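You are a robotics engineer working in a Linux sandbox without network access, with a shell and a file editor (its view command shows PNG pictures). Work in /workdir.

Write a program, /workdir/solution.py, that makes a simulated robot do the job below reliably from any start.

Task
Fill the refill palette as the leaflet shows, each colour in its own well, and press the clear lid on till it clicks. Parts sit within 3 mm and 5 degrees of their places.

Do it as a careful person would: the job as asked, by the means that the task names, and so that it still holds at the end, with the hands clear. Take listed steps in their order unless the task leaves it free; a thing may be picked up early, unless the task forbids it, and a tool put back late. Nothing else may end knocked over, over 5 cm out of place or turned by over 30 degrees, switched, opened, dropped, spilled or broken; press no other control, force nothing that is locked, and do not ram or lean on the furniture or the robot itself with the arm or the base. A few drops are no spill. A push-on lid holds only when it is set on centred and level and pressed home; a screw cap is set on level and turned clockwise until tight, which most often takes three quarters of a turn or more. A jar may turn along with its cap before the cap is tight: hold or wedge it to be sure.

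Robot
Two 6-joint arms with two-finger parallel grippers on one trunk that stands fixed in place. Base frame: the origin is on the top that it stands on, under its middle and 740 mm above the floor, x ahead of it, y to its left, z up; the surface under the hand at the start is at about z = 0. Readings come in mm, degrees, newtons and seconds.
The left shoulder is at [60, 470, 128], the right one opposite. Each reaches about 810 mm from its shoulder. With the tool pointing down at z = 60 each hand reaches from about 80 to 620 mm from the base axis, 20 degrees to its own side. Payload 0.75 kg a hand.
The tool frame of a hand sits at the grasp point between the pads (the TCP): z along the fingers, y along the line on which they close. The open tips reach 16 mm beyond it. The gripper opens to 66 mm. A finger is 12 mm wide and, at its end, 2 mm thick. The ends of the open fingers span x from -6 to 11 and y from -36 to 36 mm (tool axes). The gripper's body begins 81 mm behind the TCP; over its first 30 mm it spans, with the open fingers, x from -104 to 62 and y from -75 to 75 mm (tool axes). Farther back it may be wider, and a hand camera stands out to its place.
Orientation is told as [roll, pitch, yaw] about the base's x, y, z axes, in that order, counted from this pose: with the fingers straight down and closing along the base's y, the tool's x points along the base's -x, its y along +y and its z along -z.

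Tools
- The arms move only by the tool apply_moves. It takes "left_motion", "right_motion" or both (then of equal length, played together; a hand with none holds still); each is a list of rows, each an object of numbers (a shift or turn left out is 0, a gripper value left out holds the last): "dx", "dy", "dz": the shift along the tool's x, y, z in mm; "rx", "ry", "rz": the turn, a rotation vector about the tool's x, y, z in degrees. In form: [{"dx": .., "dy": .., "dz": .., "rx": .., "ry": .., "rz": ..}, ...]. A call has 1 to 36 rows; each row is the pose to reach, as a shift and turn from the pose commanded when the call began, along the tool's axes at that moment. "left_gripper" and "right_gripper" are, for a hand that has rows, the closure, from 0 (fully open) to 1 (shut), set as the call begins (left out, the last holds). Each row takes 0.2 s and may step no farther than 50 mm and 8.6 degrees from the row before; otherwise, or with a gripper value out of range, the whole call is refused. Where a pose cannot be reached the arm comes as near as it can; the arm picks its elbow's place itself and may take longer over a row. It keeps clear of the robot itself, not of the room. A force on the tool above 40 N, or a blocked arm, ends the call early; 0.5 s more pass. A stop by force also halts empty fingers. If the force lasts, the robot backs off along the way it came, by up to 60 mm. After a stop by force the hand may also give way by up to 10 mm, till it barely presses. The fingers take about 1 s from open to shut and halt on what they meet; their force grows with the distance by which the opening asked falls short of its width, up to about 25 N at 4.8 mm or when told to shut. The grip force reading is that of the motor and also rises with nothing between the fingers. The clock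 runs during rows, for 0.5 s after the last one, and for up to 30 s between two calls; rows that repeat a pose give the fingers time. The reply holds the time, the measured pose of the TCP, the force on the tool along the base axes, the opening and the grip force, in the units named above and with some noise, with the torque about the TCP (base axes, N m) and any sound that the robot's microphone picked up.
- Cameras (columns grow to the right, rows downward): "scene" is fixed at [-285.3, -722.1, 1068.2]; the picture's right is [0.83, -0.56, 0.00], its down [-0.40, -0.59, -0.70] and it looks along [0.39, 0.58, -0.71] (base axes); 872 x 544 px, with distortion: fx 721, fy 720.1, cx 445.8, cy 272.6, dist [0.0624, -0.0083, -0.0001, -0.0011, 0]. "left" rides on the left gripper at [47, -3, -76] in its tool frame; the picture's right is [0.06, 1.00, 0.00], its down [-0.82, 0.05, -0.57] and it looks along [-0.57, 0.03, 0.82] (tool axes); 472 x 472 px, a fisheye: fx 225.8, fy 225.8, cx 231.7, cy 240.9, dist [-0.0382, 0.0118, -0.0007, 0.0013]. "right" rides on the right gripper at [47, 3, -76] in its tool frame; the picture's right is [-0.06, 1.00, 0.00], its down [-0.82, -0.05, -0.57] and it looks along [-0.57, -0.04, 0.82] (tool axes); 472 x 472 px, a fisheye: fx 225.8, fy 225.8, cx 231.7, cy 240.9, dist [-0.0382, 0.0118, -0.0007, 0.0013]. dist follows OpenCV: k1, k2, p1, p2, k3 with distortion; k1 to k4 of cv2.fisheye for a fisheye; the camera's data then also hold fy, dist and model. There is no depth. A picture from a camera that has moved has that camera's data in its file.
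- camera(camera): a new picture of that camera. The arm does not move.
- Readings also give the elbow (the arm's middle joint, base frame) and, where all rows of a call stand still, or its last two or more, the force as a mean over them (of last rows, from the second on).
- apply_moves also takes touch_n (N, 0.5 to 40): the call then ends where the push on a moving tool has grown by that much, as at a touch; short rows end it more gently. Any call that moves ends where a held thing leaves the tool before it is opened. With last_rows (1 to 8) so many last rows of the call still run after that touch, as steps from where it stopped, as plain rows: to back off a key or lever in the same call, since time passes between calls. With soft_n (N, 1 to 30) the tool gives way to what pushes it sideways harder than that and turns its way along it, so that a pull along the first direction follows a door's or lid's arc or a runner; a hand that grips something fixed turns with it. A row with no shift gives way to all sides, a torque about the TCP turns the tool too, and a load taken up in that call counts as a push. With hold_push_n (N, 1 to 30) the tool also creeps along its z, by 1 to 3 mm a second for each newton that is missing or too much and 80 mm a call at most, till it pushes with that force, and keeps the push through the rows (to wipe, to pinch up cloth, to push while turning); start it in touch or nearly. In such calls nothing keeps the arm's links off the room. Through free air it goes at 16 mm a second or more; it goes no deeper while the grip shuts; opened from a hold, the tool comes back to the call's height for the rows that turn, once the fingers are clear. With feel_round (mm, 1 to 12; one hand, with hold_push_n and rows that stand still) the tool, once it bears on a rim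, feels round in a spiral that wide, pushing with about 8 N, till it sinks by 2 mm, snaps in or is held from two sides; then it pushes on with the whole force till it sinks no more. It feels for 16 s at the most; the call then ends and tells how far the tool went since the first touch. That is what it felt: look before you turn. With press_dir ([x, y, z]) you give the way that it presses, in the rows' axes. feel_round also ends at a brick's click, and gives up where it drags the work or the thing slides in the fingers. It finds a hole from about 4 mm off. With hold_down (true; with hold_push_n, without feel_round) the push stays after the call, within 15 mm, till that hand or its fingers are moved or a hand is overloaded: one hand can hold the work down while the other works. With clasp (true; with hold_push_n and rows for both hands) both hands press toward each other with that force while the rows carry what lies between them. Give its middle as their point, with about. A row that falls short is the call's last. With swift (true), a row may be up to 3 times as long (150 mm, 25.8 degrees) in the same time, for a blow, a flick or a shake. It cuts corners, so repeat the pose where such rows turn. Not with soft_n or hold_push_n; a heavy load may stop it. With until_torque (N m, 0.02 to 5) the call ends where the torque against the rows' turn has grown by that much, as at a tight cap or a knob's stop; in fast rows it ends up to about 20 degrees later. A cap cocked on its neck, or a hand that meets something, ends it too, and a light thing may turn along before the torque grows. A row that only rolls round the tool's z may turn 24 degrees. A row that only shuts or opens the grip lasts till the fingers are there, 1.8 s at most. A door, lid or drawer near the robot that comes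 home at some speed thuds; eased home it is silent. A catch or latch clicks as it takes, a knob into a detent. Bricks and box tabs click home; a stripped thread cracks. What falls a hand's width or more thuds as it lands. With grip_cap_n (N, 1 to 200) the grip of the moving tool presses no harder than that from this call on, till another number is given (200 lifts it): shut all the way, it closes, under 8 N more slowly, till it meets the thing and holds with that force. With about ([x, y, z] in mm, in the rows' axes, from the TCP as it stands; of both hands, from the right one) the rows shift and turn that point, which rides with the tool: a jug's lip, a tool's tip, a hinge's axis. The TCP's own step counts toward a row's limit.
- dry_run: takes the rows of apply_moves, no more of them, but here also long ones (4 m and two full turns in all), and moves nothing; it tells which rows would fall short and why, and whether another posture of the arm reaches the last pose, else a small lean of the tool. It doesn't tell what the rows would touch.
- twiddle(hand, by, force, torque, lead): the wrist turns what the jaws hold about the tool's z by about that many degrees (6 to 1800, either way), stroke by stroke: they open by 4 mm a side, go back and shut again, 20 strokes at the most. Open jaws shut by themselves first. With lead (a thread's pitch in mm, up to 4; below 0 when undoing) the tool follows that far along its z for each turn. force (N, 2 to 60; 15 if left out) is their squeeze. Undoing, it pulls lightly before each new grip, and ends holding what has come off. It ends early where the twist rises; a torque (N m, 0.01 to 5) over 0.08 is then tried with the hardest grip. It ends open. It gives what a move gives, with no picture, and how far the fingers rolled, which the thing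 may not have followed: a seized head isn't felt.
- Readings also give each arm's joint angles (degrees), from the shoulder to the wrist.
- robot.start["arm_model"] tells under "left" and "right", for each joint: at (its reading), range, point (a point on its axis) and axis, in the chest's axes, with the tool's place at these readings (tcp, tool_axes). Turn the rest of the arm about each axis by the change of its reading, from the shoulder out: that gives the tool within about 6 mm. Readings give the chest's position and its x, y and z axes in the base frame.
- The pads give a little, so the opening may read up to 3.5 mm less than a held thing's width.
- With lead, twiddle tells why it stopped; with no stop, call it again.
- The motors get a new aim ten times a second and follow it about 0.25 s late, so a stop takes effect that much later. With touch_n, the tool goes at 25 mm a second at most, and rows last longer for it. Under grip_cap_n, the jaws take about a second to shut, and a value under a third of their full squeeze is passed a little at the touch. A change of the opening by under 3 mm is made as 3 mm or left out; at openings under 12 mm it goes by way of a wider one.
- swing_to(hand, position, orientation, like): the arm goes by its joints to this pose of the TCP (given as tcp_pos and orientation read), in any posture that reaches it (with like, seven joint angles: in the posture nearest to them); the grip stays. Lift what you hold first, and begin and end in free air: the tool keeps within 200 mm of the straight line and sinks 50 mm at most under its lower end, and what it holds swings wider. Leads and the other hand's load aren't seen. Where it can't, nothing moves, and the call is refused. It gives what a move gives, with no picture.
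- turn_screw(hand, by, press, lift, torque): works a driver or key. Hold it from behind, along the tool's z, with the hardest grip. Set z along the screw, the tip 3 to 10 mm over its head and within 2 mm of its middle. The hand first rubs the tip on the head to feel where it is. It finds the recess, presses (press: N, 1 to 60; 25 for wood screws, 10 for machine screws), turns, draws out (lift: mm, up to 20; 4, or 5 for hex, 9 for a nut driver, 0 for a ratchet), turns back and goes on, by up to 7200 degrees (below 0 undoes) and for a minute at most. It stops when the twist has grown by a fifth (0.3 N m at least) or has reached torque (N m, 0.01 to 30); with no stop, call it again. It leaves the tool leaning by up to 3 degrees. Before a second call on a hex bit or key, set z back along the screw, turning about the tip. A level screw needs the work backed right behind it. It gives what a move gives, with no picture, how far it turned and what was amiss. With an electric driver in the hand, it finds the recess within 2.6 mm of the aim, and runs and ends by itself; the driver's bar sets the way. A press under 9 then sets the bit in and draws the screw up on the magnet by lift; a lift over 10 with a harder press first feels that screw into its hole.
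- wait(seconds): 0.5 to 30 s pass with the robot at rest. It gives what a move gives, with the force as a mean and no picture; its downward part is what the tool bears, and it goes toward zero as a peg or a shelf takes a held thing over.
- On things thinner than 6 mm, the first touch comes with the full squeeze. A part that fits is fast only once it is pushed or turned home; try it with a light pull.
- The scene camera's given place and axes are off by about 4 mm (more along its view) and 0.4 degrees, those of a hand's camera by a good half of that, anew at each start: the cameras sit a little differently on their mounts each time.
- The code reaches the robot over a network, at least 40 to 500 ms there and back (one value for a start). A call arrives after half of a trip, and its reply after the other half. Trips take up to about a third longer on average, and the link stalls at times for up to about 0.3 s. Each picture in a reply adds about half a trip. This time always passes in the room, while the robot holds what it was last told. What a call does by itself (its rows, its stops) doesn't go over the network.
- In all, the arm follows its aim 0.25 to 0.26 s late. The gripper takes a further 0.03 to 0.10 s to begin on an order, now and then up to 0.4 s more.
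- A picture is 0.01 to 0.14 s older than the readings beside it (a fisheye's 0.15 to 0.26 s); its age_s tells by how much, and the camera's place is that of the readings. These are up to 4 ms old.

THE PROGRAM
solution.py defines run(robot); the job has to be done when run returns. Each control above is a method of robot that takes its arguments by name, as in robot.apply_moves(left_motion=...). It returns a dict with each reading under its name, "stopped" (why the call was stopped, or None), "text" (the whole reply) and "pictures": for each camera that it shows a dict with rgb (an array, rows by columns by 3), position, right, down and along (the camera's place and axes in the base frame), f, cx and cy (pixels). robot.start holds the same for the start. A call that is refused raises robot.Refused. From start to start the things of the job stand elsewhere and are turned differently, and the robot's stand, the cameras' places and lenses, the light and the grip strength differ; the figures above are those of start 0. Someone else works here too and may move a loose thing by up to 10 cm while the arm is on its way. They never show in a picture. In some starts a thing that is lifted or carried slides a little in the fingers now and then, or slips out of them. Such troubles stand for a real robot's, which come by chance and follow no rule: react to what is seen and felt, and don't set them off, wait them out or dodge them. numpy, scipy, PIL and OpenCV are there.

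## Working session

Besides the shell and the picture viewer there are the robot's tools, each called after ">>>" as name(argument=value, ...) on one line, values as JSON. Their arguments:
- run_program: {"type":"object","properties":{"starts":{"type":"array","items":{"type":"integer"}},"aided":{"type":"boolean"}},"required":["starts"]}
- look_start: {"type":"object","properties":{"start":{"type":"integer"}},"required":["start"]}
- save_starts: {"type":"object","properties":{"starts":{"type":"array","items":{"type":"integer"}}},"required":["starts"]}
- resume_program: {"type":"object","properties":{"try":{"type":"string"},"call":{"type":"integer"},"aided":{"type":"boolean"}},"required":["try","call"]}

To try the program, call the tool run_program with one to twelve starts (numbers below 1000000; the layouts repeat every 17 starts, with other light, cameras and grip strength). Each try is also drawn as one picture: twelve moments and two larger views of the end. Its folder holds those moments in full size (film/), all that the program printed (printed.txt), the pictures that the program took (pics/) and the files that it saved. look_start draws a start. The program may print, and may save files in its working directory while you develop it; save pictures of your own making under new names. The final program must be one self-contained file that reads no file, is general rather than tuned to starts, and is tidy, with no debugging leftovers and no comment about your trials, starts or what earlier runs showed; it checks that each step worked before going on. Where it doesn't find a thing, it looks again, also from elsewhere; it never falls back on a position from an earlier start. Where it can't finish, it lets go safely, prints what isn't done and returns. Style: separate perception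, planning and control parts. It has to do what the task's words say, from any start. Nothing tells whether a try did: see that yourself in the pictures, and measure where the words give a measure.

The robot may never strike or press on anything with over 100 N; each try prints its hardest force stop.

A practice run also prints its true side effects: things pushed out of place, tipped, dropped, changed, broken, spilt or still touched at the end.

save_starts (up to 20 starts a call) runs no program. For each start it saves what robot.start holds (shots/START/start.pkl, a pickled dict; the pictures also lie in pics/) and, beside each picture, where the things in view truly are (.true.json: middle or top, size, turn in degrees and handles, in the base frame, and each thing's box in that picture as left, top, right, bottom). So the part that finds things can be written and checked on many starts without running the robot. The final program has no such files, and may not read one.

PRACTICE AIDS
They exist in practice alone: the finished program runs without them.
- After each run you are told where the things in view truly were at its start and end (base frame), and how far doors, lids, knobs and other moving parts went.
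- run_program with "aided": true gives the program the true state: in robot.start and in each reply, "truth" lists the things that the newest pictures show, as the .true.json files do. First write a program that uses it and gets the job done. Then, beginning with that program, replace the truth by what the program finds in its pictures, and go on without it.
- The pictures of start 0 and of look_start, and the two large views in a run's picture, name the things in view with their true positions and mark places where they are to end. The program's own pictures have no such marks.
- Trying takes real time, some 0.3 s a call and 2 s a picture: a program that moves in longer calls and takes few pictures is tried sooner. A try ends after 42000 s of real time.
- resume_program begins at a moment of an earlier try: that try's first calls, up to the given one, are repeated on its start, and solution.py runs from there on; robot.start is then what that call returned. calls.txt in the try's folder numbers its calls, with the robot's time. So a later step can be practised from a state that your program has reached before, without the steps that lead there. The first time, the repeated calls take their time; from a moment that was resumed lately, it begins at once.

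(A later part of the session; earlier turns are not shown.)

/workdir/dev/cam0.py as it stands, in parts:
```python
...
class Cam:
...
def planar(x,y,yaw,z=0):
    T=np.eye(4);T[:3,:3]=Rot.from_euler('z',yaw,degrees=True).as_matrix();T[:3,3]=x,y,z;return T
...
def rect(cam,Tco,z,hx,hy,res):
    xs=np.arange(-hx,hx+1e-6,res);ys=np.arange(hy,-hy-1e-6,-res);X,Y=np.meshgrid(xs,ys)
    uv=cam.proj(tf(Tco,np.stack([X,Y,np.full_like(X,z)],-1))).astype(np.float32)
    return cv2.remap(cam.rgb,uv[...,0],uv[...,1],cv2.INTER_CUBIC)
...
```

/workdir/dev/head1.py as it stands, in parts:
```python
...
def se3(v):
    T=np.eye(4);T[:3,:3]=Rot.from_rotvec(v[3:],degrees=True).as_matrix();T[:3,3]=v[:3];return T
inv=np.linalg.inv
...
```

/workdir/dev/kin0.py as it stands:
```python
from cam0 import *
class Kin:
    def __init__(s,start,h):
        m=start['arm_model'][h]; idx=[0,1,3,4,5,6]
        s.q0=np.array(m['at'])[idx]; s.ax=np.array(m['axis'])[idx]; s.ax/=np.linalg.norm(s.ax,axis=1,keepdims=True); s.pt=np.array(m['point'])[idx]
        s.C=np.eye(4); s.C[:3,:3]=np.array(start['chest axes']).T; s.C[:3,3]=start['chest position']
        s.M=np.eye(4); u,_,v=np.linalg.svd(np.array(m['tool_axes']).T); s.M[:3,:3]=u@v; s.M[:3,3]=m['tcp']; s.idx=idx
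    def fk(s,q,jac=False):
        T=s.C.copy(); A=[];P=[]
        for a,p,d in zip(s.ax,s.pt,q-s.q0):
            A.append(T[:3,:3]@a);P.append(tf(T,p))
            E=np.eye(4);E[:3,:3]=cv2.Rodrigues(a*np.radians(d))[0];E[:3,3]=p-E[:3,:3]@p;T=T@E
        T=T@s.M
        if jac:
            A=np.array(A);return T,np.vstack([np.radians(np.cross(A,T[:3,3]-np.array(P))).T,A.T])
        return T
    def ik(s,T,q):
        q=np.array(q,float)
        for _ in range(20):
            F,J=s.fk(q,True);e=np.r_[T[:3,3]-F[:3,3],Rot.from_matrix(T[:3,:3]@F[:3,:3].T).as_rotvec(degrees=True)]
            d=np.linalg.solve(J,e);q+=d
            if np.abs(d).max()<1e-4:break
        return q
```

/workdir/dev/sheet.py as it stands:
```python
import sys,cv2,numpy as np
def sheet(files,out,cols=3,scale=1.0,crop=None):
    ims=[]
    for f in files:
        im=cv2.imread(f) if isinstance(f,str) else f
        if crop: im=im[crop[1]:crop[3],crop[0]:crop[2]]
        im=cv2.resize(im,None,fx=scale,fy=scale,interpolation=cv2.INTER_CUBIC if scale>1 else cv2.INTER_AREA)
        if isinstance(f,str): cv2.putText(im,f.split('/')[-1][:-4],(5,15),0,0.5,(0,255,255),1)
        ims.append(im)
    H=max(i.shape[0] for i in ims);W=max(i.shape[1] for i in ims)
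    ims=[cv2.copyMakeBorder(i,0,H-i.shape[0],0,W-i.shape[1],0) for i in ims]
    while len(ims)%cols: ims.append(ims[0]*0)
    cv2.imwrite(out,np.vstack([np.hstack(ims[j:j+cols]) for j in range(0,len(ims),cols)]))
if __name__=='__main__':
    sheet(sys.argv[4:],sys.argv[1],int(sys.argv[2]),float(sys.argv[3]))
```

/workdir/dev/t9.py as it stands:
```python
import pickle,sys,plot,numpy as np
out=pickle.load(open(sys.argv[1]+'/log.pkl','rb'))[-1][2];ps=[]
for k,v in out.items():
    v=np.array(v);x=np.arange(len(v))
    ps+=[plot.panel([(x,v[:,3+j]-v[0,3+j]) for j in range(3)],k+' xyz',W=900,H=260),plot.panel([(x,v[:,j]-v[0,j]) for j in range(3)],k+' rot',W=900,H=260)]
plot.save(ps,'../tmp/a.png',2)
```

>>> run_program(starts=[1], aided=true)

```text
start 1: the program ran to its end; ended at 358 s after 182 calls; force stops 0; side effects: none; picture: runs/008_start1/film.png
truly, at the start (base frame, mm): refill palette middle [252.0, 33.0, 7.0], turned -76.0 degrees; cream eyeshadow refill middle [66.0, 191.0, 6.0], turned 16.0 degrees; gold eyeshadow refill middle [283.0, 217.0, 10.0], turned -94.0 degrees; brown eyeshadow refill middle [293.0, 361.0, 10.0], turned -94.0 degrees; teal eyeshadow refill middle [83.0, 315.0, 6.0], turned -10.0 degrees; purple eyeshadow refill middle [239.0, 364.0, 10.0], turned -94.0 degrees; black eyeshadow refill middle [289.0, 313.0, 10.0], turned -94.0 degrees; pink blusher refill middle [344.0, 245.0, 10.0], turned -90.0 degrees; orange blusher refill middle [349.0, 325.0, 10.0], turned -99.0 degrees; double-ended brush middle [121.0, -162.0, 6.0], turned 6.0 degrees; mini lip gloss middle [208.0, -226.0, 10.0], turned -3.0 degrees; clear palette lid middle [310.0, -210.0, 28.0], turned -90.0 degrees; palette leaflet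 middle [520.0, 62.0, 133.0], turned -88.0 degrees; lid tray middle [280.0, -210.0, 13.0], turned -90.0 degrees; green eyeshadow refill middle [236.0, 317.0, 10.0], turned -94.0 degrees; refill tray middle [290.0, 289.0, 7.0], turned -94.0 degrees
truly, at the end (base frame, mm): refill palette middle [252.0, 33.0, 7.0], turned -76.0 degrees; cream eyeshadow refill middle [66.0, 191.0, 6.0], turned 16.0 degrees; gold eyeshadow refill middle [283.0, 217.0, 10.0], turned -94.0 degrees; brown eyeshadow refill middle [293.0, 361.0, 10.0], turned -94.0 degrees; teal eyeshadow refill middle [83.0, 315.0, 6.0], turned -10.0 degrees; purple eyeshadow refill middle [239.0, 364.0, 10.0], turned -94.0 degrees; black eyeshadow refill middle [289.0, 313.0, 10.0], turned -94.0 degrees; pink blusher refill middle [344.0, 245.0, 10.0], turned -90.0 degrees; orange blusher refill middle [349.0, 325.0, 10.0], turned -99.0 degrees; double-ended brush middle [121.0, -162.0, 6.0], turned 6.0 degrees; mini lip gloss middle [208.0, -226.0, 10.0], turned -3.0 degrees; clear palette lid middle [310.0, -210.0, 28.0], turned -90.0 degrees; blue eyeshadow refill middle [286.0, 265.0, 10.0], turned -94.0 degrees; lid tray middle [280.0, -210.0, 13.0], turned -90.0 degrees; palette leaflet middle [520.0, 62.0, 133.0], turned -88.0 degrees; refill tray middle [290.0, 289.0, 7.0], turned -94.0 degrees
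```

```bash
cd /workdir/dev; python3 t9.py $(ls -d ../runs/* | tail -1)
```

```text
(no output)
```

View /workdir/tmp/a.png

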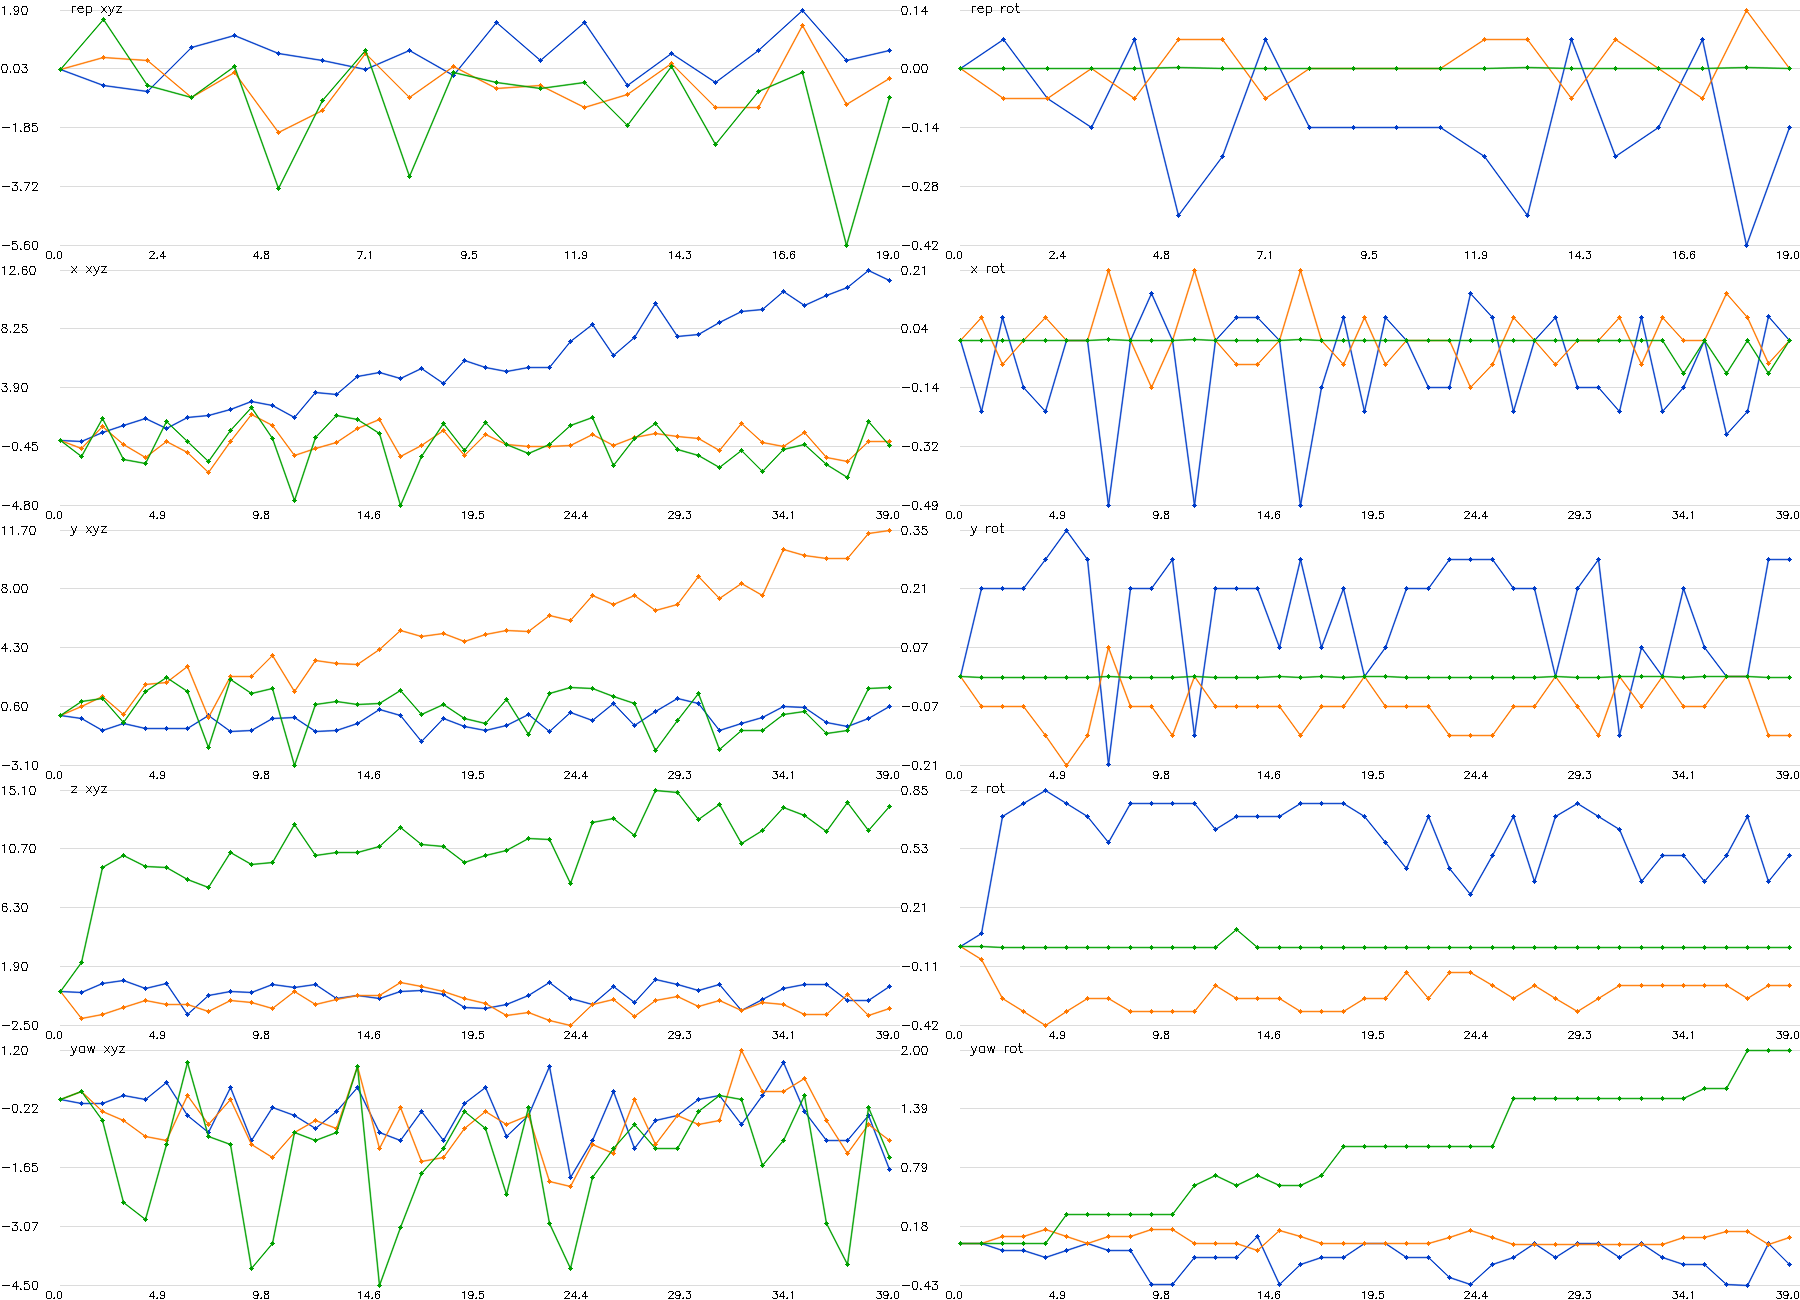

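```bash
cd /workdir/dev; cat > t10.py <<'EOF'
from kin0 import *
import json
from sheet import sheet
np.set_printoptions(precision=2,suppress=True,linewidth=200)
ims=[];C={};W=[];crops=[]
for s in range(17):
    st=pickle.load(open(f'../shots/{s}/start.pkl','rb'));c=Cam(st['pictures']['scene'])
    T={t['name']:t for k in ('scene','left','right') for t in json.load(open(f'../shots/{s}/pics/000_{k}.true.json'))['things']}
    im=rect(c,inv(c.T)@planar(220,30,-90),15,450,260,1.0)
    ims.append(im[...,::-1])
    # leaflet plane guess
    lf=T.get('palette leaflet')
    if lf and len(crops)<6:
        for a in (60,):
            P=planar(lf['centre'][0],lf['centre'][1],lf['yaw'])@planar(0,-96,0)@se3(np.r_[0,0,0,a,0,0])@planar(0,150,0)
            crops.append(rect(c,inv(c.T)@P,0,230,170,0.75)[...,::-1])
sheet(ims[:6],'../tmp/a.png',2,1);sheet(crops,'../tmp/b.png',3,1)
EOF
python3 t10.py
```

```text
(no output)
```

View /workdir/tmp/a.png

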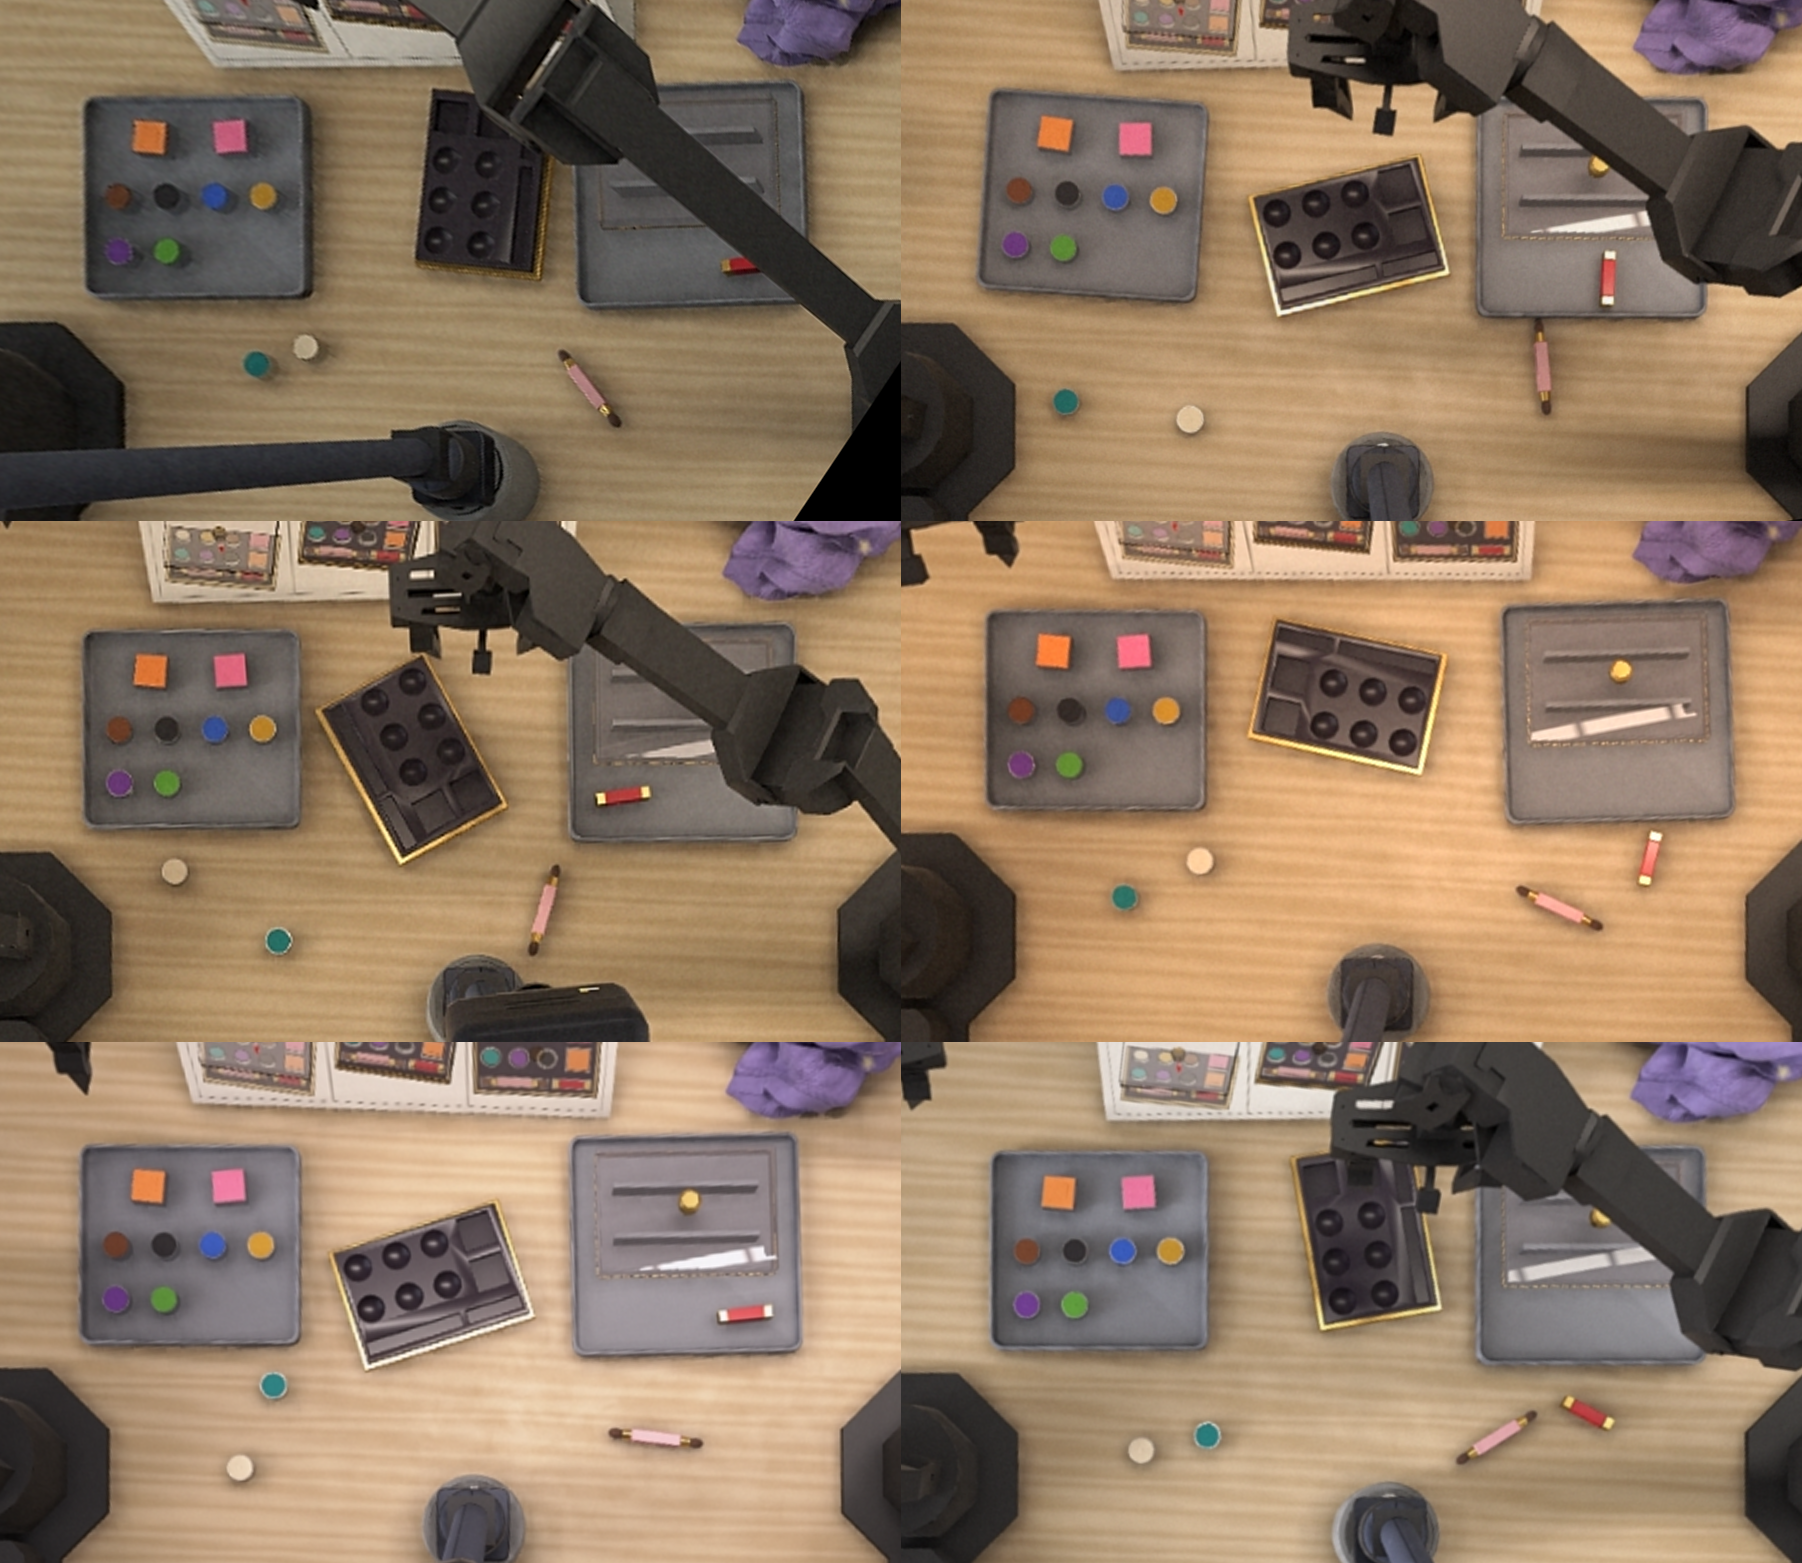

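View /workdir/tmp/b.png

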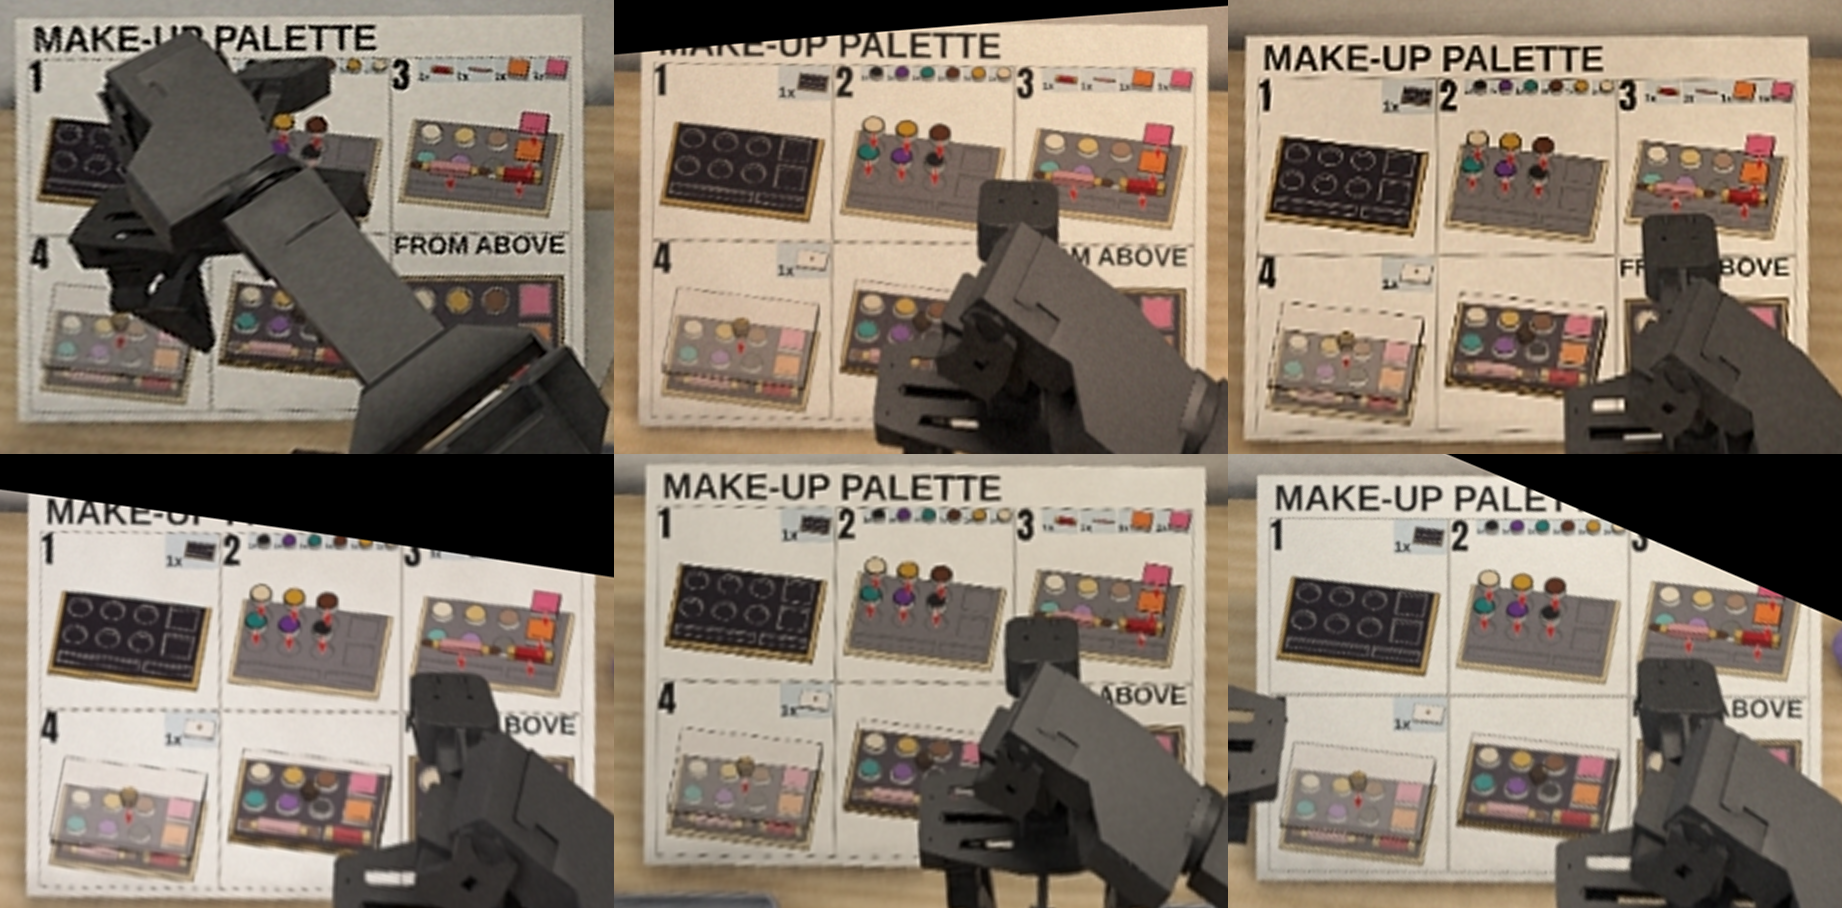

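```bash
cd /workdir && ls -la . dev src runs && cat src/p0_geometry.py
```

```text
.:
total 40
drwxr-xr-x  9 agent agent 4096 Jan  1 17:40 .
drwxr-xr-x 22 root  root  4096 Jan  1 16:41 ..
drwxr-xr-x  2 agent agent 4096 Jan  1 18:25 dev
drwxr-xr-x  2 agent agent 4096 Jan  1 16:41 pics
drwxr-xr-x 11 agent agent 4096 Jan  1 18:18 runs
drwxr-xr-x 19 agent agent 4096 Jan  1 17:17 shots
-rw-r--r--  1 agent agent 4016 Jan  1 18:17 solution.py
drwxr-xr-x  2 agent agent 4096 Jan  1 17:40 src
drwxr-xr-x  3 agent agent 4096 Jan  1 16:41 start0
drwxr-xr-x  2 agent agent 4096 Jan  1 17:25 tmp

dev:
total 84
drwxr-xr-x 2 agent agent 4096 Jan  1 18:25 .
drwxr-xr-x 9 agent agent 4096 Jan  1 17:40 ..
-rw-r--r-- 1 agent agent 1472 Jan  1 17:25 base0.py
-rw-r--r-- 1 agent agent 2044 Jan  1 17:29 base1.py
-rw-r--r-- 1 agent agent 2422 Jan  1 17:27 cam0.py
-rw-r--r-- 1 agent agent 3256 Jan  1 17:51 head1.py
-rw-r--r-- 1 agent agent 1161 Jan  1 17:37 kin0.py
-rw-r--r-- 1 agent agent 1188 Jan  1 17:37 plot.py
-rw-r--r-- 1 agent agent  821 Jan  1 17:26 sheet.py
-rw-r--r-- 1 agent agent  548 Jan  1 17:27 t1.py
-rw-r--r-- 1 agent agent  832 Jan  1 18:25 t10.py
-rw-r--r-- 1 agent agent 1598 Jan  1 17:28 t2.pkl
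-rw-r--r-- 1 agent agent 5017 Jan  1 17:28 t2.py
-rw-r--r-- 1 agent agent  827 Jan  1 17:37 t3.py
-rw-r--r-- 1 agent agent  817 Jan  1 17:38 t4.py
-rw-r--r-- 1 agent agent 3268 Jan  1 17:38 t5.py
-rw-r--r-- 1 agent agent 2473 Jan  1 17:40 t6.py
-rw-r--r-- 1 agent agent 1160 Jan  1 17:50 t7.py
-rw-r--r-- 1 agent agent  659 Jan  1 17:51 t8.py
-rw-r--r-- 1 agent agent  348 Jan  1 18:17 t9.py

runs:
total 44
drwxr-xr-x 11 agent agent 4096 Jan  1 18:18 .
drwxr-xr-x  9 agent agent 4096 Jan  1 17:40 ..
drwxr-xr-x  3 agent agent 4096 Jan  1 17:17 002_start1
drwxr-xr-x  4 agent agent 4096 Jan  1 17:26 003_start1
drwxr-xr-x  4 agent agent 4096 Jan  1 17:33 004_start1
drwxr-xr-x  4 agent agent 4096 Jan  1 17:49 005_start1
drwxr-xr-x  4 agent agent 4096 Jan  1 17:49 005_start4
drwxr-xr-x  4 agent agent 4096 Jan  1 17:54 006_start1
drwxr-xr-x  4 agent agent 4096 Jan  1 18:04 007_start1
drwxr-xr-x  4 agent agent 4096 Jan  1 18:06 007_start8
drwxr-xr-x  4 agent agent 4096 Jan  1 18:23 008_start1

src:
total 12
drwxr-xr-x 2 agent agent 4096 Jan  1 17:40 .
drwxr-xr-x 9 agent agent 4096 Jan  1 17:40 ..
-rw-r--r-- 1 agent agent 2461 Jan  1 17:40 p0_geometry.py
"""Fill the refill palette as its leaflet shows and press the clear lid on.

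Parts: geometry and the shapes of the things, perception, planning, control, and the job itself.
Lengths are in mm and angles in degrees; poses are 4 x 4 matrices.
"""
from dataclasses import dataclass

import cv2
import numpy as np
from scipy.ndimage import map_coordinates
from scipy.optimize import least_squares, linear_sum_assignment
from scipy.spatial.transform import Rotation

# ======================================================================================
# Geometry
# ======================================================================================

TOOL_DOWN = np.diag([-1.0, 1.0, -1.0])


def pose(position=(0.0, 0.0, 0.0), rotation=np.eye(3)):
    matrix = np.eye(4)
    matrix[:3, :3] = rotation
    matrix[:3, 3] = position
    return matrix


def turn(rotvec):
    return cv2.Rodrigues(np.radians(np.asarray(rotvec, float)))[0]


def turn_vector(rotation):
    return Rotation.from_matrix(rotation).as_rotvec(degrees=True)


def from_vector(v):
    return pose(v[:3], turn(v[3:]))


def to_vector(matrix):
    return np.r_[matrix[:3, 3], turn_vector(matrix[:3, :3])]


def invert(matrix):
    return pose(-matrix[:3, :3].T @ matrix[:3, 3], matrix[:3, :3].T)


def apply(matrix, points):
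    return np.asarray(points, float) @ matrix[:3, :3].T + matrix[:3, 3]


def flat_pose(x, y, z=0.0, yaw=0.0):
    return pose((x, y, z), turn((0.0, 0.0, yaw)))


def down_pose(x, y, z, yaw):
    """Tool pose with the fingers straight down."""
    return pose((x, y, z), turn((0.0, 0.0, yaw)) @ TOOL_DOWN)


def raised(matrix, height):
    return pose((0.0, 0.0, height)) @ matrix


def yaw_of(matrix):
    return float(np.degrees(np.arctan2(-matrix[0, 1], matrix[1, 1])))


def tilt_of(matrix):
    return float(np.degrees(np.arccos(min(1.0, abs(matrix[2, 2])))))


def wrap(angle, period=360.0):
    return (angle + period / 2) % period - period / 2


def unit(vectors):
    return vectors / (np.linalg.norm(vectors, axis=-1, keepdims=True) + 1e-12)


def pose_change(after, before):
    """Shift of the origin and turn, both along the base axes."""
    return np.r_[after[:3, 3] - before[:3, 3], turn_vector(after[:3, :3] @ before[:3, :3].T)]


def changed(matrix, change):
    return pose(matrix[:3, 3] + change[:3], turn(change[3:]) @ matrix[:3, :3])


def nearest_rotation(columns):
    u, _, vt = np.linalg.svd(np.array(columns, float).T)
    return u @ vt
```

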